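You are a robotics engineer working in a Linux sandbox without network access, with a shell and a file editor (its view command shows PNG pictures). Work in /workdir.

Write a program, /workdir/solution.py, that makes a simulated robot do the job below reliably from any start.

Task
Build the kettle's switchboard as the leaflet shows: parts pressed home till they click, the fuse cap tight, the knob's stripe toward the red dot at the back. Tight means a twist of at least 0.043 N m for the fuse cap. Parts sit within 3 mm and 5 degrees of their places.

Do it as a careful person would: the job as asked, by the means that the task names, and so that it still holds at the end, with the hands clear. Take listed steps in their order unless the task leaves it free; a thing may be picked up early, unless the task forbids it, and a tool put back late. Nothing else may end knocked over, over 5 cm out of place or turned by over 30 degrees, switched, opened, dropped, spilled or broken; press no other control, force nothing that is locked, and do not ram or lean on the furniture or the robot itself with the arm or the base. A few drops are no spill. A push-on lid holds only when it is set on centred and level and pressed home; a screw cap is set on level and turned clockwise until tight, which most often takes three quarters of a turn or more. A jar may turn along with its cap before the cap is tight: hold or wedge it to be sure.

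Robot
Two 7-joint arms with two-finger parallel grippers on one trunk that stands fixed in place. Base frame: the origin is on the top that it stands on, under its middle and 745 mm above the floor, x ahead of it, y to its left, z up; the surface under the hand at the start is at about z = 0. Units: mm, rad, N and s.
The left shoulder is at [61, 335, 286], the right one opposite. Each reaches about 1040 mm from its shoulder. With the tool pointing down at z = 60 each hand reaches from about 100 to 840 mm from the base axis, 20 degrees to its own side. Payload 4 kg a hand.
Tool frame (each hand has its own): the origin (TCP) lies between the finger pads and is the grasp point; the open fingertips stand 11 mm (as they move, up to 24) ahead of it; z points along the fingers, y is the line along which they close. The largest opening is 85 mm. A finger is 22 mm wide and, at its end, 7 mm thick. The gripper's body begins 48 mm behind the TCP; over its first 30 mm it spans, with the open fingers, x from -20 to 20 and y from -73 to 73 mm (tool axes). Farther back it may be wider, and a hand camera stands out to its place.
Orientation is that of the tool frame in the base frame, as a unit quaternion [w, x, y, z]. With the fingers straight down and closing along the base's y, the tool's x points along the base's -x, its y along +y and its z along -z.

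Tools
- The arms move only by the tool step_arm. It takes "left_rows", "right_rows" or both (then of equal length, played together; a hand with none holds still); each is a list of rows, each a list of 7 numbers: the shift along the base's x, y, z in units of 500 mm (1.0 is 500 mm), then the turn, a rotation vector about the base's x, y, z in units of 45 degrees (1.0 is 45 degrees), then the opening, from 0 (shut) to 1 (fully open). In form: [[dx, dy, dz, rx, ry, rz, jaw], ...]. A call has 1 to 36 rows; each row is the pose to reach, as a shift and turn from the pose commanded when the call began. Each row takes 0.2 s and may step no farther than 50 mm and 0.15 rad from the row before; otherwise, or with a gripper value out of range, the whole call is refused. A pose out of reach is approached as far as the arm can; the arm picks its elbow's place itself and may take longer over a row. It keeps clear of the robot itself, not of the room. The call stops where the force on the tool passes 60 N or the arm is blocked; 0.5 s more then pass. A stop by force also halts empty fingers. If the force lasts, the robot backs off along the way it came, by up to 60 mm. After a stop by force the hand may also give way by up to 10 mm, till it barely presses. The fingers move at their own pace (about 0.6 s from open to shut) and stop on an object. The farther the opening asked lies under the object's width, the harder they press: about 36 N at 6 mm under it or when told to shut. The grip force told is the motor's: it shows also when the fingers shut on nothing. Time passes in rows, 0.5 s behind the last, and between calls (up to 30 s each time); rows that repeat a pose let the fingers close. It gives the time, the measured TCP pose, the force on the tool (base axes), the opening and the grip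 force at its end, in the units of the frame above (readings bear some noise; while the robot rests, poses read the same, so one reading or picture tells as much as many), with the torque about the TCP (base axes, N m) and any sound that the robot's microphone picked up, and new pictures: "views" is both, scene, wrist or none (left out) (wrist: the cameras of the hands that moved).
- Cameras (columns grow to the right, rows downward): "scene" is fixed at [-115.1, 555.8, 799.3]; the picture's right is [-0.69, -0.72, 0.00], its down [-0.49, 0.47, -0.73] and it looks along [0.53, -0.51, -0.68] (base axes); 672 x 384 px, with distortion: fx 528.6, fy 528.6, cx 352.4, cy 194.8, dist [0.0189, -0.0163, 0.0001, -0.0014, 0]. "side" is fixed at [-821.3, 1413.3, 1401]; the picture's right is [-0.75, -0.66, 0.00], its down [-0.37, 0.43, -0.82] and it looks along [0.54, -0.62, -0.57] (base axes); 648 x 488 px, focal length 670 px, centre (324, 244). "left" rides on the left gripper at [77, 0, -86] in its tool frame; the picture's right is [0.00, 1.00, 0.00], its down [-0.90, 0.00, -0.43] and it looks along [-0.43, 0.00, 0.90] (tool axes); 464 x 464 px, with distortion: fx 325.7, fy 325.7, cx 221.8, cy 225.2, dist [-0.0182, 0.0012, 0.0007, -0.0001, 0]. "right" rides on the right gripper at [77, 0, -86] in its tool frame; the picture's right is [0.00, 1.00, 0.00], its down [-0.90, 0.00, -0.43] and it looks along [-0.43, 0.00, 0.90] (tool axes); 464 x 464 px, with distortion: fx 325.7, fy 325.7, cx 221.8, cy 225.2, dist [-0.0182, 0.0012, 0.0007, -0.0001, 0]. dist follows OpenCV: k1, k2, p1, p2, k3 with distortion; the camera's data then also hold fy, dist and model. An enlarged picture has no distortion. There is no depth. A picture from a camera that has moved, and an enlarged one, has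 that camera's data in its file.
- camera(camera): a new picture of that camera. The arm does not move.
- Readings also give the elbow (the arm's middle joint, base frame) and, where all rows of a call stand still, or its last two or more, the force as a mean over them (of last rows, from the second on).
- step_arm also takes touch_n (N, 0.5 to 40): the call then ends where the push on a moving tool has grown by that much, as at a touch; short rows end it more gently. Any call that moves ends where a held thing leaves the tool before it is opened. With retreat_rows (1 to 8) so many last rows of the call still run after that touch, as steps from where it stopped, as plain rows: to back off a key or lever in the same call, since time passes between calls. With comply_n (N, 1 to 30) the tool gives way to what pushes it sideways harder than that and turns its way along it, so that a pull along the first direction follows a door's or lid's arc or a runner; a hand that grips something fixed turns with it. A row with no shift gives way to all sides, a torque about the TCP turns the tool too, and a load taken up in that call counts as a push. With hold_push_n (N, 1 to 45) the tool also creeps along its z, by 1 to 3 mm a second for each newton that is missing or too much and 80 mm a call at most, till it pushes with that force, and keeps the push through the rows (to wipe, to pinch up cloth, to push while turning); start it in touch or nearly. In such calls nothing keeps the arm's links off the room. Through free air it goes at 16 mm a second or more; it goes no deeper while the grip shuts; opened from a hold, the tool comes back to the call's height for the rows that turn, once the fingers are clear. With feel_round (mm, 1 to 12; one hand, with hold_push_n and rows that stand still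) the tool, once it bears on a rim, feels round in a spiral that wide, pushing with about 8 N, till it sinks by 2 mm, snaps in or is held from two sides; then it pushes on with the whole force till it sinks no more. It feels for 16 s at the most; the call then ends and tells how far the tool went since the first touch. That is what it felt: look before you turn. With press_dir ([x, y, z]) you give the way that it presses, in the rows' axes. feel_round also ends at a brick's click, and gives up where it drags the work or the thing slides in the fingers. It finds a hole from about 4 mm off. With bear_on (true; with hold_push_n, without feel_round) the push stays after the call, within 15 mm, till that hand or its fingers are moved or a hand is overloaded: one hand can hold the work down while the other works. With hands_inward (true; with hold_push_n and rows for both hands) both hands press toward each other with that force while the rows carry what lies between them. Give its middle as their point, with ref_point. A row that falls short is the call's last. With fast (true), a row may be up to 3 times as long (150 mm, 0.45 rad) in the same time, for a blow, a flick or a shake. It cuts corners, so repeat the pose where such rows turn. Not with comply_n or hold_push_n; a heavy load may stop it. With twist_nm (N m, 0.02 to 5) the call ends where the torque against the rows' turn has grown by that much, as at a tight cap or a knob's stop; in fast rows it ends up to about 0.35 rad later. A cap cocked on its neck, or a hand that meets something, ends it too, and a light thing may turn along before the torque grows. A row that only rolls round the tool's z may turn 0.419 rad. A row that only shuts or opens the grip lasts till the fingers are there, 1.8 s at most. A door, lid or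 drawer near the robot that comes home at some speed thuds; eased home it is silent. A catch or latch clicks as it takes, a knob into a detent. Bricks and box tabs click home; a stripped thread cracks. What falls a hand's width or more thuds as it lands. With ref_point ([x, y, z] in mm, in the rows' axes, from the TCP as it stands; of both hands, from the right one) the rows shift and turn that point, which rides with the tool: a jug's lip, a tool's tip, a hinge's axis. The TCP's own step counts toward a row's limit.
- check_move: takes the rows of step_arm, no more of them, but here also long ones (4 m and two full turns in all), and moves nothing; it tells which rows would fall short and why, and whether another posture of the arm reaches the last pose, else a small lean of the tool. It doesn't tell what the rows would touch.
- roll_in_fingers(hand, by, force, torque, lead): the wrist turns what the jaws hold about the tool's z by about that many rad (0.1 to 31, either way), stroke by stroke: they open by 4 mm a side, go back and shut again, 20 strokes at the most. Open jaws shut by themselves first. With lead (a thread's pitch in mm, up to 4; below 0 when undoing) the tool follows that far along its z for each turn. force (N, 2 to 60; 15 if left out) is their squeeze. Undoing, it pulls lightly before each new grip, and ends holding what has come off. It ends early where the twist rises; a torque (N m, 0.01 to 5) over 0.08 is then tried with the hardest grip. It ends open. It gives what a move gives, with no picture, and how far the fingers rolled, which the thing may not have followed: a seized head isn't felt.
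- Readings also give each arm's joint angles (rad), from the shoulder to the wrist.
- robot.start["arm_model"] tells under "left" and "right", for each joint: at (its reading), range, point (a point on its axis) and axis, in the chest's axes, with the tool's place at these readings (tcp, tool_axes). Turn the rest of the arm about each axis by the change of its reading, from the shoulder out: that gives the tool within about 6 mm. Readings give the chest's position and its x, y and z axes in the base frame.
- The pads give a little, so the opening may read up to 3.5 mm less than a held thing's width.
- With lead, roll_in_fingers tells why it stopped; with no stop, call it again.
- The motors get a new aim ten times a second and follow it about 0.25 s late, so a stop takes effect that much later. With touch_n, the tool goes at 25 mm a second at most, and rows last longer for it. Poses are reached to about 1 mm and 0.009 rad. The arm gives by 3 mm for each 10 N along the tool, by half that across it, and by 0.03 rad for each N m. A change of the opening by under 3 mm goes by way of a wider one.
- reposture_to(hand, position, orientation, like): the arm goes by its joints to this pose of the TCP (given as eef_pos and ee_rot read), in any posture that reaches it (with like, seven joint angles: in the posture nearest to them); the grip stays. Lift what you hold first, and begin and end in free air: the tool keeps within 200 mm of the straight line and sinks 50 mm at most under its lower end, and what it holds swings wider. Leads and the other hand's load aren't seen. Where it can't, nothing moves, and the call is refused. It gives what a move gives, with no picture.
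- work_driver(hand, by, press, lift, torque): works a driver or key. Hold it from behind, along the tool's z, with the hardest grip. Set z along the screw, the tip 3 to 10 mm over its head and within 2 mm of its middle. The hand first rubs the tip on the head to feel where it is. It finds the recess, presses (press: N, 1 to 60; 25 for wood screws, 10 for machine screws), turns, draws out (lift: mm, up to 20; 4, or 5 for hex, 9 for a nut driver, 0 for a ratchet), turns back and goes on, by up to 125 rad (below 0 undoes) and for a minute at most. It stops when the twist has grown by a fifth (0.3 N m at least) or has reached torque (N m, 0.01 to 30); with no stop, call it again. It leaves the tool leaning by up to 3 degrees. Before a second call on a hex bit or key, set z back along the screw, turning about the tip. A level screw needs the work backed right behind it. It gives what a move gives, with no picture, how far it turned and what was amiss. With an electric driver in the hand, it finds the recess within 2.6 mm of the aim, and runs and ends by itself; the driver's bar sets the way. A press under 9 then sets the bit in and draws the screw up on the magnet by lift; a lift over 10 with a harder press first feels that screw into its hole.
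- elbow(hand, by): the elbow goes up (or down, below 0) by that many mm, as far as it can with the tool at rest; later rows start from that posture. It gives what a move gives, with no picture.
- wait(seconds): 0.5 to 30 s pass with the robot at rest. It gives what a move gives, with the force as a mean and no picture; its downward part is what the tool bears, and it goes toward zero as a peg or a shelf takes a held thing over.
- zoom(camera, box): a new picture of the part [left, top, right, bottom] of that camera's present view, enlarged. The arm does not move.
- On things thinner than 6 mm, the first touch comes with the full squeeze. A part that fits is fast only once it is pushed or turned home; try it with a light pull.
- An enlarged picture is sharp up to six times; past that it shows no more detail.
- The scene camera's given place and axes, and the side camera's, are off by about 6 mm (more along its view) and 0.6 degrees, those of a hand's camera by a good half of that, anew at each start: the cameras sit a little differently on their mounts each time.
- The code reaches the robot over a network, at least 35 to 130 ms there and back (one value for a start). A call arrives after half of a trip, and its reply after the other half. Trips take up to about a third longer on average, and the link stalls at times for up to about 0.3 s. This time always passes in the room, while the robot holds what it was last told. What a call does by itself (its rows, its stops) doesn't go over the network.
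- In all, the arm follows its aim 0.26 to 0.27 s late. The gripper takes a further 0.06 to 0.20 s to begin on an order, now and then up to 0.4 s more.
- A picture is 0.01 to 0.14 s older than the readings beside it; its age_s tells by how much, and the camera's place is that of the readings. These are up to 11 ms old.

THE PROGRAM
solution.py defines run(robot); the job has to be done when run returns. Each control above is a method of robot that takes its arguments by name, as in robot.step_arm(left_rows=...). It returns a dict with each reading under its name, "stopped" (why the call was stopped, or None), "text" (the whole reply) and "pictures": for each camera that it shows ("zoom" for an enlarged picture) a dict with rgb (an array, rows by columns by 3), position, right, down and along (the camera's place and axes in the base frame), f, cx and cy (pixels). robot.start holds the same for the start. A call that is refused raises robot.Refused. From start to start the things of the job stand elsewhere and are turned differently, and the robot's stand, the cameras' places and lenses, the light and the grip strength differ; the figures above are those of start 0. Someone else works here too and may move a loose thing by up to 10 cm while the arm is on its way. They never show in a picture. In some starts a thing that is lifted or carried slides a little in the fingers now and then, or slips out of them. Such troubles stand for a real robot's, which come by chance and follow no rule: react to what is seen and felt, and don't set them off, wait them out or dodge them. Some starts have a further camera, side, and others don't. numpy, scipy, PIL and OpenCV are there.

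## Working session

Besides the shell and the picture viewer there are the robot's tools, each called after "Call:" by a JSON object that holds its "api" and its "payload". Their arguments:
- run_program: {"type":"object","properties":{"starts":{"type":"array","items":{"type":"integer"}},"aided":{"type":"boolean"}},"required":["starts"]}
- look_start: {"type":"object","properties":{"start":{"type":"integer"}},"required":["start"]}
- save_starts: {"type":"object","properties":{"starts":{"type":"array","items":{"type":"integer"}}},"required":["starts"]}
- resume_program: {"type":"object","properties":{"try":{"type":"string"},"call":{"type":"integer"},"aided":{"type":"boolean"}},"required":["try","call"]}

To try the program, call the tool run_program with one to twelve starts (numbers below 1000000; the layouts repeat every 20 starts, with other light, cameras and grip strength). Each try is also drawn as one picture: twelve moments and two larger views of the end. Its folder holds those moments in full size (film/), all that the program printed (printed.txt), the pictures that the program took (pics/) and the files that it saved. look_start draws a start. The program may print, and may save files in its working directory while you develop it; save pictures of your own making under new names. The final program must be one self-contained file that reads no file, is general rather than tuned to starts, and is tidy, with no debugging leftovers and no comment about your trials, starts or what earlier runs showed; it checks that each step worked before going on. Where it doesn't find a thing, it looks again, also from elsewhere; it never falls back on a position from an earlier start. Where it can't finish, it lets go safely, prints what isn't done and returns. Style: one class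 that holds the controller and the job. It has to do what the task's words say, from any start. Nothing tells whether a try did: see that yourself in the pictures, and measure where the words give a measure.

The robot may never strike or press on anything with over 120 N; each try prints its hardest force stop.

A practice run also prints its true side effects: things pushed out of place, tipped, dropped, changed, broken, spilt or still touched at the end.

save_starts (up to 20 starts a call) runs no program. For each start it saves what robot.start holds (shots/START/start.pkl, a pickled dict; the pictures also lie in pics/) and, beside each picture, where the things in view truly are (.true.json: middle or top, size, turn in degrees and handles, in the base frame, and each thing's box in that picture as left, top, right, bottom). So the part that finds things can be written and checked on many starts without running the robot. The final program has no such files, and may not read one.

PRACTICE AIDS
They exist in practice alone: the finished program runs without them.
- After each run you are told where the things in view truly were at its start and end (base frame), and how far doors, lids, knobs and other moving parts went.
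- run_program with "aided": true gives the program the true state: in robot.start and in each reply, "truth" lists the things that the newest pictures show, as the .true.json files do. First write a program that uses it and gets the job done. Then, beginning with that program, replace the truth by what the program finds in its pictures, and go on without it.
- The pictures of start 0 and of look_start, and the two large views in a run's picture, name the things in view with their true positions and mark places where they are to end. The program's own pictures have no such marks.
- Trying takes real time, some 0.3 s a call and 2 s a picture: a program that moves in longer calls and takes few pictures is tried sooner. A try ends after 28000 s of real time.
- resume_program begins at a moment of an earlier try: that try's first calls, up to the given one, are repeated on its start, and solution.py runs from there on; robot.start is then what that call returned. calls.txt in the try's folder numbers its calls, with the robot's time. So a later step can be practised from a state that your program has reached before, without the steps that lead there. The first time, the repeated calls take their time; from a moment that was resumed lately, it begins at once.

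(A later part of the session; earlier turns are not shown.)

```bash
cd /workdir; cat src/d_arm.py src/e_grasps.py src/y1_control.py
```

```text
# ---------------------------------------------------------------- arm kinematics

HANDS = ("left", "right")
DOWN = pose(np.diag([-1.0, 1.0, -1.0]))
CAMERA_PLACE = np.array([77.0, 0.0, -86.0])
CAMERA_IN_TOOL = pose(np.array([[0, 1, 0], [-0.9027, 0, -0.4303], [-0.4303, 0, 0.9027]]).T, CAMERA_PLACE)
ELBOW_UP = np.array([0.0, 0.5, 0.0, 1.7, 0.0, 0.9, 0.0])


def other_hand(hand):
    return HANDS[1 - HANDS.index(hand)]


def make_arm(model, chest):
    return SimpleNamespace(at=np.array(model["at"]), limits=np.array(model["range"]).T,
                           points=apply(chest, model["point"]), axes=unit(np.array(model["axis"]) @ chest[:3, :3].T),
                           tool=chest @ pose(np.array(model["tool_axes"]).T, model["tcp"]))


def forward(arm, Q):
    """Joint places, joint axes and tool poses for rows of joint angles."""
    R, t = np.tile(np.eye(3), (len(Q), 1, 1)), np.zeros((len(Q), 3))
    places, axes = [], []
    for point, axis, angle in zip(arm.points, arm.axes, (Q - arm.at).T):
        places.append(R @ point + t)
        axes.append(R @ axis)
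        K = np.cross(np.eye(3), axis)
        R = R @ (np.eye(3) + np.sin(angle)[:, None, None] * K + (1 - np.cos(angle))[:, None, None] * (K @ K))
        t = places[-1] - R @ point
    tools = np.tile(np.eye(4), (len(Q), 1, 1))
    tools[:, :3, :3], tools[:, :3, 3] = R @ arm.tool[:3, :3], R @ arm.tool[:3, 3] + t
    return np.stack(places, 1), np.stack(axes, 1), tools


def discomfort(arm, Q):
    """A cost, with its slope, for joints near their ends and for an elbow that leans aside."""
    room = np.array([0.5, 0.4, 0.5, 0.12, 0.5, 0.35, 0.5])
    over = (np.maximum(0, Q - arm.limits[1] + room) - np.maximum(0, arm.limits[0] + room - Q)) / room
    lean = np.array([0.02, 0, 0.3, 0, 0.03, 0, 0.02])
    return (over ** 2 + lean * Q ** 2).sum(1), 2 * (over / room + lean * Q)


def solve_joints(arm, targets, Q, rounds=30):
    """Joint angles for the tool poses, starting from Q, and which of the poses were reached."""
    Q = np.array(Q, float)
    for left in range(rounds, -1, -1):
        places, axes, tools = forward(arm, Q)
        error = np.c_[(targets[:, :3, 3] - tools[:, :3, 3]) / 300,
                      Rotation.from_matrix(targets[:, :3, :3] @ tools[:, :3, :3].transpose(0, 2, 1)).as_rotvec()]
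        if not left:
            return Q, np.linalg.norm(error, axis=1) < 0.006
        J = np.concatenate([np.cross(axes, tools[:, None, :3, 3] - places) / 300, axes], 2)
        back = J @ np.linalg.inv(J.transpose(0, 2, 1) @ J + 1e-3 * np.eye(6))
        ease = -np.clip(0.15 * discomfort(arm, Q)[1], -0.25, 0.25) * (left > 4)
        step = ease + np.einsum("nij,nj->ni", back, error - np.einsum("nij,ni->nj", J, ease))
        step /= np.maximum(1, np.abs(step).max(1, keepdims=True) / 0.5)
        Q = np.clip(Q + step, arm.limits[0] + 0.02, arm.limits[1] - 0.02)


def seed_postures(arm, target):
    """Elbow-up postures that face the target's wrist, with several twists of elbow and wrist."""
    reach = target[:3, 3] - 300 * target[:3, 2] - arm.points[1]
    facing = np.arctan2(reach[1], reach[0]) * np.sign(arm.axes[0, 2])
    seeds = [ELBOW_UP + (facing + swing, 0, swing * 1.3, 0, wrist, bend, roll)
             for swing, wrist, bend in ((0, 0, 0), (0, 0, -1.7), (0.7, 1.3, 0), (-0.7, -1.3, 0), (0, 1.3, -1.7), (0, -1.3, -1.7))
             for roll in (-1.6, 1.6)]
    return np.clip(seeds, *arm.limits)


def best_postures(arm, targets):
    """For each tool pose the postures that reach it with their discomfort, the easiest first."""
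    seeds = np.array([seed_postures(arm, T) for T in targets])
    Q, reached = solve_joints(arm, np.repeat(np.array(targets), seeds.shape[1], 0), seeds.reshape(-1, 7))
    cost = np.where(reached, discomfort(arm, Q)[0], np.inf).reshape(seeds.shape[:2])
    return [[(c[i], q[i]) for i in np.argsort(c) if np.isfinite(c[i])] for c, q in zip(cost, Q.reshape(seeds.shape))]


def glide(A, B, roll_turns=0, stride=45.0):
    """Tool poses from A to B, a row apart: the tool leans over directly and rolls about itself on the way."""
    lean = np.cross(A[:3, 2], B[:3, 2])
    lean = unit(lean) * np.radians(angle_between(A[:3, 2], B[:3, 2]))
    rest = (twist([*lean, 0, 0, 0]) @ A)[:3, :3].T @ B[:3, :3]
    roll = np.arctan2(rest[1, 0], rest[0, 0]) + 2 * np.pi * roll_turns
    way = B[:3, 3] - A[:3, 3]
    count = int(max(np.linalg.norm(way) / stride, np.hypot(np.linalg.norm(lean), roll) / 0.14)) + 1
    return [pose((twist([*lean * t, 0, 0, 0]) @ A @ turn(EZ, np.degrees(roll) * t))[:3, :3], A[:3, 3] + way * t)
            for t in np.arange(1, count + 1) / count]


def through(poses, roll_turns=0, stride=45.0):
    """Rows along the poses; the extra turns are made on the leg that turns most."""
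    legs = [(A, B) for A, B in zip(poses, poses[1:]) if max(gap(A, B)) > 0.01] or [(poses[0], poses[-1])]
    widest = np.argmax([gap(A, B)[1] for A, B in legs])
    return [T for i, (A, B) in enumerate(legs) for T in glide(A, B, roll_turns * (i == widest), stride)]


def track(arm, path, q):
    """The joint angles along a path that begins near the posture q, or None where the arm cannot follow."""
    Q = [q]
    for T in path:
        found, reached = solve_joints(arm, T[None], Q[-1][None], 7)
        if not reached[0] or np.abs(found[0] - Q[-1]).max() > 0.6:
            return None
        Q.append(found[0])
    return np.array(Q[1:])


def alike(arm, first, second):
    """Whether two postures hold the elbow and the wrist in much the same way."""
    elbows = forward(arm, np.array([first, second]))[0][:, 3]
    return np.linalg.norm(elbows[0] - elbows[1]) < 160 and np.abs(first - second)[4:].max() < 1.2


def raised(T, level):
    return shift(z=max(0.0, level - T[2, 3])) @ T


def detour(A, B):
    """A pose half way between two, drawn in to where the arms have most room."""
    path = glide(A, B, stride=10)
    T = path[len(path) // 2].copy()
    T[0, 3] = 330
    return T


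def upright_tool(x, y, z, yaw=180.0, lean=0.0):
    return shift(x, y, z) @ turn(EZ, yaw) @ turn(EY, lean) @ DOWN


def camera_over(x, y, z, yaw=180.0, lean=0.0):
    """The tool pose that puts its camera at this place."""
    return upright_tool(x, y, z, yaw, lean) @ shift(*-CAMERA_PLACE)


PARKED = {"left": upright_tool(330, 450, 300), "right": upright_tool(330, -450, 300)}
STATIONS = [(hand, camera_over(x, side * y - 20, 430, lean=lean)) for hand, side in zip(HANDS, (1, -1))
            for x, y, lean in ((430, 400, 25), (430, 140, 25), (300, 140, 0), (300, 400, 0))]
FURTHER_STATIONS = [(hand, camera_over(x, side * y - 20, 400, 180 + side * yaw, lean)) for hand, side in zip(HANDS, (1, -1))
                    for x, y, yaw, lean in ((500, 480, 0, 35), (480, 280, -50, 25), (380, 0, -70, 15), (230, 0, 0, 20),
                                            (260, 230, 0, 10), (250, 560, 0, 15))]


# ---------------------------------------------------------------- the robot as spheres (x, y, z, radius) among solids

def tip_depth(opening):
    return float(np.interp(opening, (0, 10, 25, 40, 50, 60, 70, 85), (24.2, 24.4, 23.9, 22.5, 21, 18.9, 16.4, 11)))


def chain(a, b, radius, count):
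    return np.c_[np.linspace(a, b, count), np.full(count, float(radius))]


PALM = np.array([(0, -18, -70, 21), (0, 18, -70, 21), (0, -26, -88, 22), (0, 26, -88, 22), (-20, 0, -106, 22),
                 (20, 0, -106, 22), (0, 0, -118, 41), (0, 0, -150, 43), (0, 0, -190, 46), (0, 0, -230, 46),
                 (0, 0, -270, 50), (0, 0, -305, 55), (-46, -10, -98, 16), (-46, 10, -98, 16), (-46, -10, -118, 16),
                 (-46, 10, -118, 16), (83, 0, -102, 24), (55, 0, -116, 12), (62, -25, -160, 24), (62, 25, -160, 24)], float)
MAST = np.vstack([chain((0, 0, 15), (0, 0, 75), 47, 3), chain((55, 0, 105), (-100, 0, 105), 32, 6),
                  chain((0, 0, 130), (-170, 0, 780), 24, 18), [(-140, 0, 880, 90)]])


def hand_spheres(opening):
    y, z = opening / 2, tip_depth(opening)
    crank = 0.8 * (1 - opening / 85) - 0.12
    knuckle, link = np.array([0, y + 25.7, z - 51]), np.array([0, 30.6 + 31.7 * np.cos(crank), -83.5 + 31.7 * np.sin(crank)])
    finger = [chain((x, y + 3.3, z - 3.3), (x, y + 3.3, z - 34), 3.3, 6) for x in (-7.7, 0, 7.7)]
    finger += [chain((x, y + 1, z - 1), (x, y + 5.6, z - 1), 1, 2) for x in (-10, 10)]
    finger += [chain((x, y + 8, z - 10), (x, y + 8, z - 34), 4.5, 4) for x in (-3.5, 3.5)]
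    for x in (-8, 8):
        finger += [chain((x, y + 8, z - 43), knuckle + (x, 0, 0), 7, 3), chain(knuckle + (x, 0, -8), link + (x, 0, 0), 8, 3),
                   chain((1.5 * x, y + 7, z - 46), (1.5 * x, 13, -77), 7.5, 4)[:3]]
    finger = np.vstack(finger)
    return np.vstack([finger, finger * (1, -1, 1, 1), PALM])


def carried(tools, spheres):
    """The spheres as each of the poses carries them."""
    tools = np.asarray(tools)
    centres = spheres[:, :3] @ np.swapaxes(tools[..., :3, :3], -1, -2) + tools[..., None, :3, 3]
    return np.concatenate([centres, np.broadcast_to(spheres[:, 3:], centres.shape[:-1] + (1,))], -1)


def link_spheres(arm, Q):
    """Upper arm and forearm for rows of joint angles."""
    places = forward(arm, np.atleast_2d(Q))[0]
    centres = np.concatenate([np.linspace(places[:, 1], places[:, 3], 8, axis=1),
                              np.linspace(places[:, 3], places[:, 5], 6, axis=1)[:, 1:]], 1)
    radii = np.array([60, 58, 54, 52, 50, 50, 56, 60, 54, 48, 46, 46, 52.0])
    return np.concatenate([centres, np.broadcast_to(radii[:, None], centres.shape[:2] + (1,))], -1)


def arm_spheres(arm, posture, tool):
    return np.vstack([link_spheres(arm, posture)[0], carried(tool, np.vstack([PALM, chain((0, -30, -20), (0, 30, -20), 45, 2)]))])


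def column_spheres(arm):
    x, y = arm.points[0, :2]
    return np.vstack([chain((x, y, 10), (x, y, 220), 48, 8), [(x, y, 286, 62)]])


def clearance(spheres, solids=(), others=None):
    """For each set of spheres the least gap to the solids (planes, corners) and to other spheres."""
    spheres = np.asarray(spheres, np.float32)
    flat = spheres.reshape(-1, 4)
    low, high = flat[:, :3] - flat[:, 3:] - 40, flat[:, :3] + flat[:, 3:] + 40
    gaps = np.full(len(flat), 40, np.float32)
    for planes, corners in solids:
        near = np.flatnonzero(((high > corners.min(0)) & (low < corners.max(0))).all(1))
        gaps[near] = np.minimum(gaps[near], (flat[near, :3] @ planes[:, :3].T + planes[:, 3]).max(1) - flat[near, 3])
    if others is not None:
        for x, y, z, radius in others[((others[:, :3] + others[:, 3:] > low.min(0))
                                       & (others[:, :3] - others[:, 3:] < high.max(0))).all(1)].astype(np.float32):
            gaps = np.minimum(gaps, np.sqrt((flat[:, 0] - x) ** 2 + (flat[:, 1] - y) ** 2 + (flat[:, 2] - z) ** 2) - flat[:, 3] - radius)
    return gaps.reshape(spheres.shape[:-1]).min(-1)


def solid(points, T=np.eye(4)):
    corners = apply(T, points)
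    return planes_of(corners).astype(np.float32), corners
# ---------------------------------------------------------------- ways to hold a part

BACK_OFF, LEAST_ROOM, STEEPEST, SPARE = 45.0, 1.2, 70.0, 7.0


def slant(tool):
    """How far a tool leans from straight down, in degrees."""
    return 180 - tilt(tool)


def holds_for(part, T):
    """For each direction from which the fingers can take a part at T: tool poses in the part's axes and their costs."""
    low, high = part.band
    lying = part.is_round and 30 < tilt(T) < 150
    offsets = np.array([*itertools.product((40,) if part is FRAME else (0, -7, 7), np.arange(4, 20, 1.5))])
    for azimuth in np.arange(0, 360, 30 if part.is_round else 90) + lying * np.degrees(np.arctan2(T[2, 1], T[2, 0])):
        width, breadth = part.shape.size[:2] if azimuth % 180 else part.shape.size[1::-1]
        half = 2.5 if part.is_round else breadth / 2 - 0.5
        face = np.array([(x, 0, z) for x in np.arange(-half, half + 0.1) for z in np.arange(low + 0.5, high) - (low + high) / 2])
        for lean in (0,) if part is FRAME else range(-180, 180, 15):
            direction = turn(EY, lean) @ DOWN
            centred = turn(EZ, azimuth) @ shift(z=(low + high) / 2) @ direction
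            if width > 70 or slant(T @ centred) > STEEPEST:
                continue
            x, _, z = (face @ direction[:3, :3]).T
            slides, tips = offsets[:, 0], z.min() - 0.5 + offsets[:, 1]
            covered = ((np.abs(x - slides[:, None]) <= 11) & (z < tips[:, None] - 1)).sum(1)
            costs = np.where(covered > 12, -0.5 * np.log(covered / 200 + 1e-6), np.inf) + 0.015 * np.abs(slides - slides[0])
            yield SimpleNamespace(width=width, costs=costs, tools=np.array(
                [centred @ shift(slide, 0, tip - tip_depth(width)) for slide, tip in zip(slides, tips)]))


def working_spheres(width, spare=SPARE):
    """The hand, both shut on a thing and opened a little, with more of a margin around its body."""
    spheres = np.vstack([hand_spheres(width), hand_spheres(width + spare)[:-len(PALM)]])
    spheres[:, 3] += np.clip(-spheres[:, 2] / 14, 0, 7)
    return spheres


def cramp(tools, spheres, solids, others):
    """A cost for each tool pose by how little room the hand has there and on its way out."""
    room = clearance(carried(tools, spheres), solids, others)
    fine = room > LEAST_ROOM
    if fine.any():
        way_out = tools[fine, None] @ np.array([shift(z=-BACK_OFF * share) for share in (0.3, 0.6, 1)])
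        room[fine] = np.minimum(room[fine], clearance(carried(way_out, spheres), solids, others).min(1))
    return np.where(room > LEAST_ROOM, 1 / (np.abs(room) + 1), np.inf)


def steps_to_upright(T):
    return int(tilt(T) > 45) + int(tilt(T) > 112)


def set_on(part, spot, turned):
    """The pose of a part that rests, turned so, on a spot."""
    corners = part.shape.corners @ turned[:3, :3].T
    return pose(turned[:3, :3], spot - [*(turned[:2, :3] @ part.shape.middle), corners[:, 2].min()])


def resting_places(part, T, spots):
    """Poses in which a part that lies at T can be set down for a new grip, with what the detour costs."""
    ups = [EX, -EX] + [EY, -EY] * (not part.is_round) + [EZ] * (part.stand is None)
    if part.is_round:
        ups[:2] = unit(ring(2, 0, sides=12) @ turn(EZ, -np.degrees(np.arctan2(T[2, 1], T[2, 0])))[:3, :3])
    for (rank, spot), up, yaw in itertools.product(enumerate(spots), ups, range(0, 360, 45)):
        place = set_on(part, spot, turn(EZ, yaw) @ leaning(up, EZ))
        steps = steps_to_upright(place)
        if up @ T[2, :3] > -0.3 or steps == 0:
            awkward = steps * 0.4 * (1 + place[0, 2]) + 0.3 * abs(up[1]) * (part.stand is None and not part.is_round)
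            yield place, 1.5 * (1 + steps) + 4 * (steps >= steps_to_upright(T)) + 0.15 * rank + awkward
# ---------------------------------------------------------------- the controller and the job

class Builder:
    """Drives the two arms and builds the switchboard."""

    def __init__(self, robot):
        self.robot, self.reply = robot, robot.start
        chest = pose(np.array(robot.start["chest axes"]).T, robot.start["chest position"])
        self.arms = {hand: make_arm(robot.start["arm_model"][hand], chest) for hand in HANDS}
        self.lenses = {hand: robot.start["pictures"][hand] for hand in HANDS}
        self.aim = {hand: self.measured(hand) for hand in HANDS}
        self.opening = dict.fromkeys(HANDS, 85.0)
        self.mount = dict.fromkeys(HANDS, CAMERA_IN_TOOL)
        self.held = None
        self.board = self.case = self.leaflet = None
        self.mat, self.loose, self.last_seen = {}, {}, {}
        self.built, self.sounds, self.failures = [], [], []
        self.parked_spheres = {hand: arm_spheres(arm, best_postures(arm, [PARKED[hand]])[0][0][1], PARKED[hand])
                               for hand, arm in self.arms.items()}

    # ------------------------------------------------------------ readings and plain moves

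    def order(self, control, **arguments):
        """Call one of the robot's controls; True when it ran to its end."""
        self.reply = getattr(self.robot, control)(**arguments)
        for line in re.findall(r"heard: (.*)", self.reply["text"]):
            self.sounds += re.findall(r"snap|click|pop|crack|thud", line)
        return not self.reply["stopped"] and "out of reach" not in self.reply["text"]

    def measured(self, hand):
        w, x, y, z = self.reply[hand + "_ee_rot"]
        return pose(Rotation.from_quat([x, y, z, w]).as_matrix(), self.reply[hand + "_eef_pos"])

    def joints(self, hand):
        return np.array(self.reply[hand + "_joint angles"], float)

    def width(self, hand):
        return float(self.reply[hand + "_width"])

    def follow(self, hand, path, **options):
        """Play the tool poses as rows; True when they ran to their end."""
        for first in range(0, len(path), 20):
            start, leg = self.aim[hand], path[first:first + 20]
            rows = [[*(T[:3, 3] - start[:3, 3]) / 500, *rotvec(T @ inverse(start)) / (np.pi / 4), self.opening[hand] / 85]
                    for T in leg]
            arrived = self.order("step_arm", **{hand + "_rows": np.array(rows).tolist()}, **options)
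            self.aim[hand] = leg[-1] if arrived else self.measured(hand)
            if not arrived:
                return False
        return True

    def move(self, hand, goal, stride=45.0, rest=0, **options):
        return self.follow(hand, glide(self.aim[hand], goal, stride=stride) + [goal] * rest, **options)

    def corrected(self, hand, goal):
        """The pose to command so that the reading, which stays a little off the commanded pose, comes to the goal."""
        aim, now = self.aim[hand], self.measured(hand)
        return pose((aim @ inverse(now) @ goal)[:3, :3], goal[:3, 3] + aim[:3, 3] - now[:3, 3])

    def move_exactly(self, hand, goal, stride=45.0, rest=0):
        return self.move(hand, self.corrected(hand, goal), stride, rest)

    def grip(self, hand, opening):
        self.opening[hand] = float(np.clip(opening, 0, 85))
        return self.follow(hand, [self.aim[hand]])

    def swing(self, hand, goal, posture):
        x, y, z, w = Rotation.from_matrix(goal[:3, :3]).as_quat().tolist()
        arrived = self.order("reposture_to", hand=hand, position=goal[:3, 3].tolist(), orientation=[w, x, y, z],
                             like=posture.tolist())
        self.aim[hand] = goal if arrived else self.measured(hand)
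        return arrived

    # ------------------------------------------------------------ getting about

    def things(self, but=()):
        """Everything that stands on the table, by name: its shape and pose."""
        things = {name: (PARTS[name].shape, T) for name, T in self.loose.items() if name not in but}
        things.update({name: (PARTS[name].shape, self.case @ PARTS[name].seat) for name in self.built})
        return {**things, "board": (BOARD, self.board), "case": (CASE, self.case), "leaflet": (LEAFLET, self.leaflet)}

    def obstacles(self, but=()):
        if self.board is None:
            return [solid(points) for points in UNSEEN_ROOM]
        return [solid(LEAFLET_ROOM, self.leaflet), *[solid(points, self.board) for points in ROOM],
                *[solid(points, T) for shape, T in self.things(but).values() for points, _ in shape.solids]]

    def bystander(self, hand):
        """The other arm, as it stands."""
        other = other_hand(hand)
        return arm_spheres(self.arms[other], self.joints(other), self.measured(other))

    def trunk_spheres(self):
        return np.vstack([MAST, *map(column_spheres, self.arms.values())])

    def tool_spheres(self, hand):
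        """The hand with what it holds, in the tool's axes."""
        spheres = hand_spheres(max(self.opening[hand], min(self.width(hand), 85)))
        if self.held and self.held.hand == hand:
            points = apply(self.held.T, self.held.part.shape.points[::5])
            spheres = np.vstack([spheres, np.c_[points, np.zeros(len(points))]])
        return spheres

    def room_for_links(self, hand, Q, solids, bystander):
        links = link_spheres(self.arms[hand], Q)
        others = np.vstack([MAST, column_spheres(self.arms[other_hand(hand)]), bystander])
        return np.minimum(clearance(links[:, 2:], solids, others),
                          clearance(links[:, -3:], (), column_spheres(self.arms[hand])))

    def find_way(self, hand, goal, posture):
        """A clear way to a pose: rows, then a swing of the joints where rows would strain the arm, then rows again."""
        start, now, arm = self.aim[hand], self.joints(hand), self.arms[hand]
        solids, bystander = self.obstacles(), self.bystander(hand)
        spheres, others = self.tool_spheres(hand), np.vstack([self.trunk_spheres(), bystander])

        def room(tools, Q=None):
            if Q is None:
                return clearance(carried(tools, spheres), solids, others)
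            return self.room_for_links(hand, Q, solids, bystander)

        def is_clear(tools, Q=None, margin=14):
            ends = room([start, goal], None if Q is None else np.array([now, posture]))
            away = np.linalg.norm(np.array(tools)[:, None, :3, 3] - [start[:3, 3], goal[:3, 3]], axis=2)
            return (room(tools, Q) > np.minimum(margin, (ends + 0.15 * np.maximum(0, away - 30)).min(1)) - 1).all()

        strain = discomfort(arm, np.array([now, posture]))[0]
        levels = [0, *(z for z in (130, 170, 230, 300, 380, 440) if z > min(start[2, 3], goal[2, 3]))]
        for level, middle in itertools.product(levels, (False, True)):
            A, B = raised(start, level), raised(goal, level)
            corners = [start, A, *([detour(A, B)] if middle else []), B, goal]
            for turns in (0, -1, 1) if gap(start, goal)[1] > 70 and not middle else (0,):
                path = through(corners, turns)
                Q = track(arm, path, now) if is_clear(through(corners, turns, 15)) else None
                if (Q is not None and alike(arm, Q[-1], posture) and is_clear(path, Q)
                        and discomfort(arm, Q)[0].max() < strain.max() + 0.4):
                    return path, None, []
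            if middle or min(A[2, 3], B[2, 3]) < 125:
                continue
            up, down = through([start, A]), through([B, goal])
            rising, sinking = track(arm, up, now), track(arm, through([goal, B]), posture)
            if rising is not None and sinking is not None and is_clear(up + down):
                Q = np.linspace(rising[-1], sinking[-1], 30)
                tools = forward(arm, Q)[2]
                stray = np.linalg.norm(tools[:, :3, 3] - np.linspace(A[:3, 3], B[:3, 3], 30), axis=1).max()
                direct = stray < 170 and tools[:, 2, 3].min() > min(A[2, 3], B[2, 3]) - 40
                if (direct or level >= 380) and is_clear(tools, margin=25) and is_clear(tools, Q, 20):
                    return up if level > start[2, 3] else [], (B, sinking[-1]), down if level > goal[2, 3] else []
        return None

    def travel(self, hand, goal, posture=None):
        """Bring the hand to a pose; True when it got there."""
        postures = [q for _, q in best_postures(self.arms[hand], [goal])[0][:1]] if posture is None else [posture]
        way = self.find_way(hand, goal, postures[0]) if postures else None
        if way is None:
            return False
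        before, swing, after = way
        try:
            return self.follow(hand, before) and (not swing or self.swing(hand, *swing)) and self.follow(hand, after)
        except self.robot.Refused:
            return False

    def is_parked(self, hand):
        return gap(self.aim[hand], PARKED[hand])[0] < 10

    def park(self, hand):
        return self.is_parked(hand) or self.travel(hand, PARKED[hand])

    def go(self, hand, goal, posture=None):
        """Travel once the other arm is out of the way."""
        self.park(other_hand(hand))
        return self.travel(hand, goal, posture)

    # ------------------------------------------------------------ looking

    def look(self, hand, point=None, size=None):
        """A picture by the hand's camera: all that it sees, or so many mm around a point."""
        lens = self.lenses[hand]
        full = np.array(lens["rgb"].shape[1::-1])
        box = [0, 0, *full]
        if point is not None:
            local = apply(inverse(self.measured(hand) @ self.mount[hand]), point)
            depth = max(local[2], 30)
            half = np.clip(size / 2 * lens["f"] / depth, full.min() / 12 + 1, full.min() / 2)
            middle = np.clip((lens["cx"], lens["cy"]) + lens["f"] * local[:2] / depth, half, full - half)
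            box = [*np.round(middle - half), *np.minimum(np.round(middle - half) + round(2 * half), full)]
        picture = self.robot.zoom(camera=hand, box=[int(side) for side in box])["pictures"]["zoom"]
        view = make_view(picture, hand, self.measured(hand)[:3, 3], self.mount[hand])
        fingers = hand_spheres(min(self.width(hand), 85))
        mask_robot(view, np.vstack([carried(view.tool, fingers[fingers[:, 2] > -95]), self.trunk_spheres(),
                                    self.bystander(hand)]), -0.6 if self.held else 2.5)
        if self.mat.get(hand) is not None:
            read_shades(view, self.mat[hand])
        return view
```

```bash
cd /workdir; cat src/y2_search.py src/y3_plan.py
```

```text
    # ------------------------------------------------------------ finding the workplace and the parts

    def survey(self):
        for hand in HANDS:
            self.move(hand, raised(self.aim[hand], 330))
        for hand in HANDS * 2:
            self.park(hand)
        views = self.find_workplace()
        self.calibrate_cameras()
        for view in views:
            view.T = view.tool @ self.mount[view.hand]
        self.board = best_fit(BOARD, around(self.board, 4), views, (8, 5, 3, 2, 1.5), LEVEL)[0]
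        self.leaflet = best_fit(LEAFLET, around(self.leaflet, 4), views, (8, 5, 3, 2, 1.5), LEVEL)[0]
        self.last_seen[FRAME.name] = self.board @ FRAME_REST

    def find_workplace(self):
        """Find the board, the case and the leaflet; gives the views that show them."""
        views = []
        for pair in ((1, 5), (2, 6), (0, 4), (3, 7)):
            views += [self.look(hand) for hand, station in (STATIONS[i] for i in pair) if self.go(hand, station)]
            for view in views:
                if self.mat.get(view.hand) is None:
                    self.mat[view.hand] = mat_colour(view)
            if any(self.mat.get(hand) is None for hand in HANDS):
                continue
            for view in views:
                read_shades(view, self.mat[view.hand])
            mat = np.vstack([on_level(view, np.argwhere(FITS[COLOURS.index("mat")][view.shade] > 0.7)[::20, ::-1], BOARD_TOP)
                             for view in views])
            x, y, _ = np.percentile(mat, (2, 98), 0).mean(0)
            board, board_support = find_level(BOARD, shift(x, y, BOARD_TOP) @ turn(EZ, -90), (50, 90, 15), views)
            case, case_support = find_level(CASE, board @ shift(0, 40, CASE_TOP - BOARD_TOP), (110, 110, 20), views)
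            if min(board_support, case_support) > 0.25:
                self.leaflet = find_level(LEAFLET, board @ shift(90, 175, -BOARD_TOP), (70, 200, 10), views)[0]
                self.board, self.case = board, case
                return views
        raise RuntimeError("the case on its board is not to be seen")

    def calibrate_cameras(self):
        """Learn how the cameras sit on the hands by looking at the case from far and near."""
        for _ in range(3):
            x, y, _ = self.case[:3, 3]
            views = []
            for hand, side, far in (("right", -1, STATIONS[5][1]), ("left", 1, STATIONS[1][1])):
                if self.go(hand, far):
                    views.append(self.look(hand, self.case[:3, 3], 340))
                for near in (camera_over(x + 60, y, 290), camera_over(x, y - side * 80, 270, 90 * side)):
                    if any(self.go(hand, shift(-back) @ near) for back in (0, 40, 80)):
                        views.append(self.look(hand))
            mounts, case, hands = calibrate(views, self.mount, self.case)
            for view in views:
                view.T = view.tool @ mounts[view.hand]
            agreeing = [view.hand for view in views if edge_support(CASE, case, [view], 1.0)[0] > 0.4]
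            if all(min(hands.count(hand), agreeing.count(hand)) >= 2 for hand in HANDS) and len(agreeing) >= len(hands):
                self.mount, self.case = mounts, case
                return
            self.find_case()
        raise RuntimeError("the cameras do not agree on where the case is")

    def find_case(self):
        """Look for the case afresh, from high up."""
        shape, views = assembly(self.built), []
        for hand, station in (STATIONS[i] for i in (1, 5, 6, 2)):
            if self.go(hand, station):
                views.append(self.look(hand))
                case, support = find_level(shape, self.case, (110, 110, 30), views)
                if support > 0.45:
                    self.case = case
                    return
        raise RuntimeError("the case is not to be seen")

    def missing(self):
        return [name for name in PARTS if name not in self.loose and name not in self.built]

    def forget(self, name):
        if name in self.loose:
            self.last_seen[name] = self.loose.pop(name)

    def search(self, part):
        """Look for a part, first where it last was and then all over the table; other parts are noted on the way."""
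        rounds = [STATIONS, FURTHER_STATIONS]
        if part.name in self.last_seen:
            place = self.last_seen[part.name][:2, 3]
            rounds.insert(0, sorted(STATIONS, key=lambda station: np.linalg.norm(station[1][:2, 3] - (40, 0) - place))[:2])
        close_views = []
        for stations in rounds:
            wide_views = [self.scan(hand, part, close_views) for hand, station in stations if self.go(hand, station)]
            if FRAME.name in self.missing():
                self.locate_frame(wide_views)
            self.name_spots(close_views)
            if part.name in self.loose:
                return
        raise RuntimeError(f"the {part.name} is not to be seen")

    def scan(self, hand, wanted, close_views):
        """Look around from here, and closely at whatever is not accounted for; gives the wide view."""
        wide = self.look(hand)
        explain(wide, self.things(but=self.loose), 4)
        for name, T in list(self.loose.items()):
            colour, area = colour_scores(PARTS[name].shape, T[None], [wide], 300)
            if area[0] > 250 and colour[0] < -0.3 * area[0]:
                self.forget(name)
        for part in map(PARTS.get, self.missing()):
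            if part.stand is not None:
                self.check_places(hand, wide, part, [self.board @ part.stand])
        if wanted.name in self.last_seen and wanted.name not in self.loose:
            heights = np.arange(0, wanted.entry - 2, 4)
            self.check_places(hand, wide, wanted, [shift(z=height) @ self.case @ wanted.seat for height in heights])
        explain(wide, self.things(), 4)
        for spot in find_spots(wide, self.board):
            earlier = [view for view in close_views if view.clear and np.linalg.norm(view.aim - spot.point) < 20]
            if len(earlier) < (3 if spot.whole else 1):
                view = self.look(hand, spot.point, max(90, spot.size + 30))
                view.aim, view.clear = spot.point, spot.whole
                close_views.append(view)
        return wide

    def check_places(self, hand, wide, part, places):
        """Note a part if it stands in one of these poses, which lie close together."""
        scene = surroundings(self.things())
        corners = apply(places[0], part.shape.corners)
        if in_sight(wide, corners[corners[:, 2] > corners[:, 2].max() - 12], scene.screens).all():
            views = [self.look(hand, apply(places[0], part.shape.middle), max(90, 1.3 * part.shape.size.max()))]
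            found = best_of(judge(part, fit_pose(part.shape, T, views, (2.5, 1.5, 1, 0.7), LEVEL, scene.screens), views, scene)
                            for T in places)
            if found.plausible and np.linalg.norm((found.T - places[0])[:2, 3]) < 3:
                self.loose[part.name] = found.T

    def locate_frame(self, views):
        things = self.things()
        for view in views:
            explain(view, things, 0)
        place = self.last_seen[FRAME.name]
        found = find_frame(shift(*place[:3, 3]) @ turn(EZ, np.degrees(np.arctan2(place[1, 0], place[0, 0]))), views, surroundings(things))
        if found.support > 0.4:
            self.loose[FRAME.name] = found.T

    def name_spots(self, views):
        """Recognise missing parts in close views; each one found makes its neighbours easier to make out."""
        found = True
        while found and set(self.missing()) - {FRAME.name}:
            things = self.things()
            spots = []
            for view in views:
                explain(view, things)
                spots += [spot for spot in find_spots(view, self.board) if spot.whole or np.linalg.norm(spot.point - view.aim) < 35]
            found = identify([name for name in self.missing() if name != FRAME.name], spots, surroundings(things))
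            self.loose.update({name: fit.T for name, fit in found.items()})

    def look_at_part(self, hand, part, T):
        """Fit a part close up near the pose where it should be."""
        scene = surroundings(self.things(but=[part.name]))
        views = [self.look(hand, apply(T, part.shape.middle), 1.3 * part.shape.size.max() + 40)]
        found = refine(part, T, views, scene)
        if found.support < 0.55:
            steps = [(keep, 30, (size, size, size), (size, size, size / 3)) for keep, size in ((1, 5), (8, 4), (6, 2), (3, 1))]
            guesses = climb(part.shape, T[None], views, steps, lambda poses: poses, 200)
            found = best_of([found, *(refine(part, guess, views, scene) for guess in guesses)])
        other = found if part is FRAME else best_lookalike(found, views, scene)
        return other if other.score > 1.03 * found.score else found

    # ------------------------------------------------------------ choosing a hand and a grip

    def free_spots(self, part, near):
        """A few flat places with room around them, within easy reach and not far from a point."""
        heights = height_map(self.things(but=[part.name]))
        spots = np.array([(x, y, 0.0) for x in range(200, 500, 12) for y in range(-400, 360, 12)])
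        levels = height_under(heights, spots[:, None] + ring(66, 0, sides=12))
        spots[:, 2] = levels[:, 0]
        tall = [(planes, corners) for planes, corners in self.obstacles(but=[part.name]) if corners[:, 2].max() > BOARD_TOP + 1]
        room = clearance(np.c_[spots + 10 * EZ, np.full(len(spots), 35)][:, None], tall)
        merit = room - 0.03 * np.linalg.norm(spots - near, axis=1) - 0.3 * np.maximum(0, spots[:, 0] - self.leaflet[0, 3] + 130)
        chosen = []
        for i in np.argsort(-merit):
            if len(chosen) < 3 and room[i] > 3 and np.ptp(levels[i]) < 1 and all(np.linalg.norm(spots[i] - spot) > 90 for spot in chosen):
                chosen.append(spots[i])
        return chosen

    def destinations(self, part, T):
        """Where a part that lies at T may be taken: its seat, or a place for a new grip."""
        steepest = STEEPEST if part.stand is not None else 20 if part.press else 5
        for seat in seats(part):
            yield SimpleNamespace(T=shift(z=part.release) @ self.case @ seat, seat=seat, cost=0, steepest=steepest, weight=2.5)
        if part is not FRAME:
            for place, cost in resting_places(part, T, self.free_spots(part, T[:3, 3])):
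                yield SimpleNamespace(T=shift(z=0.6) @ place, seat=None, cost=cost, steepest=STEEPEST, weight=0.6)

    def reach(self, hand, tool, solids):
        """The easiest posture in which an arm works at a tool pose and backs off from it, and its cost."""
        arm, bystander = self.arms[hand], self.parked_spheres[other_hand(hand)]
        if clearance(carried(np.array([tool, tool @ shift(z=-BACK_OFF)]), PALM), (), bystander).min() > 20:
            for cost, posture in best_postures(arm, [tool])[0][:6:2]:
                Q = track(arm, [shift(z=20) @ tool, tool @ shift(z=-BACK_OFF)], posture)
                if Q is not None and self.room_for_links(hand, np.vstack([posture, Q]), solids, bystander).min() > 12:
                    return Q[-1], cost
        return None, np.inf

    def plan(self, part):
        """The hand, the grip and the destination that bring a loose part on at the least cost."""
        T, solids, trunk = self.loose[part.name], self.obstacles(but=[part.name]), self.trunk_spheres()
        destinations, options, postures = list(self.destinations(part, T)), [], {}
        for hold in holds_for(part, T):
            hold.spheres = working_spheres(hold.width)
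            hold.costs += cramp(T @ hold.tools, hold.spheres, solids, trunk) + 0.6 * (slant(T @ hold.tools[0]) / 45) ** 2
            for goal in destinations if np.isfinite(hold.costs).any() else ():
                lean = slant(goal.T @ hold.tools[0])
                if lean < goal.steepest:
                    options.append((hold.costs.min() + goal.cost + goal.weight * (lean / 45) ** 2, hold, goal))

        def posture_for(hand, tool):
            key = (hand, *np.round(tool[:3, :3] * 20).flat, *np.round(tool[:3, 3] / 12))
            if key not in postures:
                postures[key] = self.reach(hand, tool, solids)
            return postures[key]

        best = SimpleNamespace(cost=np.inf)
        for least, hold, goal in sorted(options, key=lambda option: option[0]):
            if least > best.cost - 0.3:
                break
            costs = least - hold.costs.min() + hold.costs + cramp(goal.T @ hold.tools, hold.spheres, solids, trunk)
            grasp = hold.tools[costs.argmin()]
            for hand in HANDS:
                cost = costs.min() + 0.1 * self.is_parked(hand) + 1.5 * sum(
                    failed == hand and gap(tool, T @ grasp) < (40, 0) and gap(tool, T @ grasp)[1] < 25 for failed, tool in self.failures)
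                ends = []
                for tool in (T @ grasp, goal.T @ grasp):
                    if cost < best.cost:
                        ends.append(posture_for(hand, tool))
                        cost += ends[-1][1]
                if cost < best.cost:
                    cost += 0.04 * np.abs(ends[0][0] - ends[1][0]).sum()
                if cost < best.cost:
                    best = SimpleNamespace(cost=cost, part=part, hand=hand, grasp=grasp, width=hold.width, goal=goal,
                                           first_posture=ends[0][0], second_posture=ends[1][0])
        if np.isinf(best.cost):
            self.forget(part.name)
            raise RuntimeError("no hand can get at it")
        best.spare = next((spare for spare in (18, 14, 10) if cramp((T @ best.grasp)[None], working_spheres(best.width, spare + 4),
                                                                   solids, trunk)[0] < np.inf), SPARE)
        return best
```

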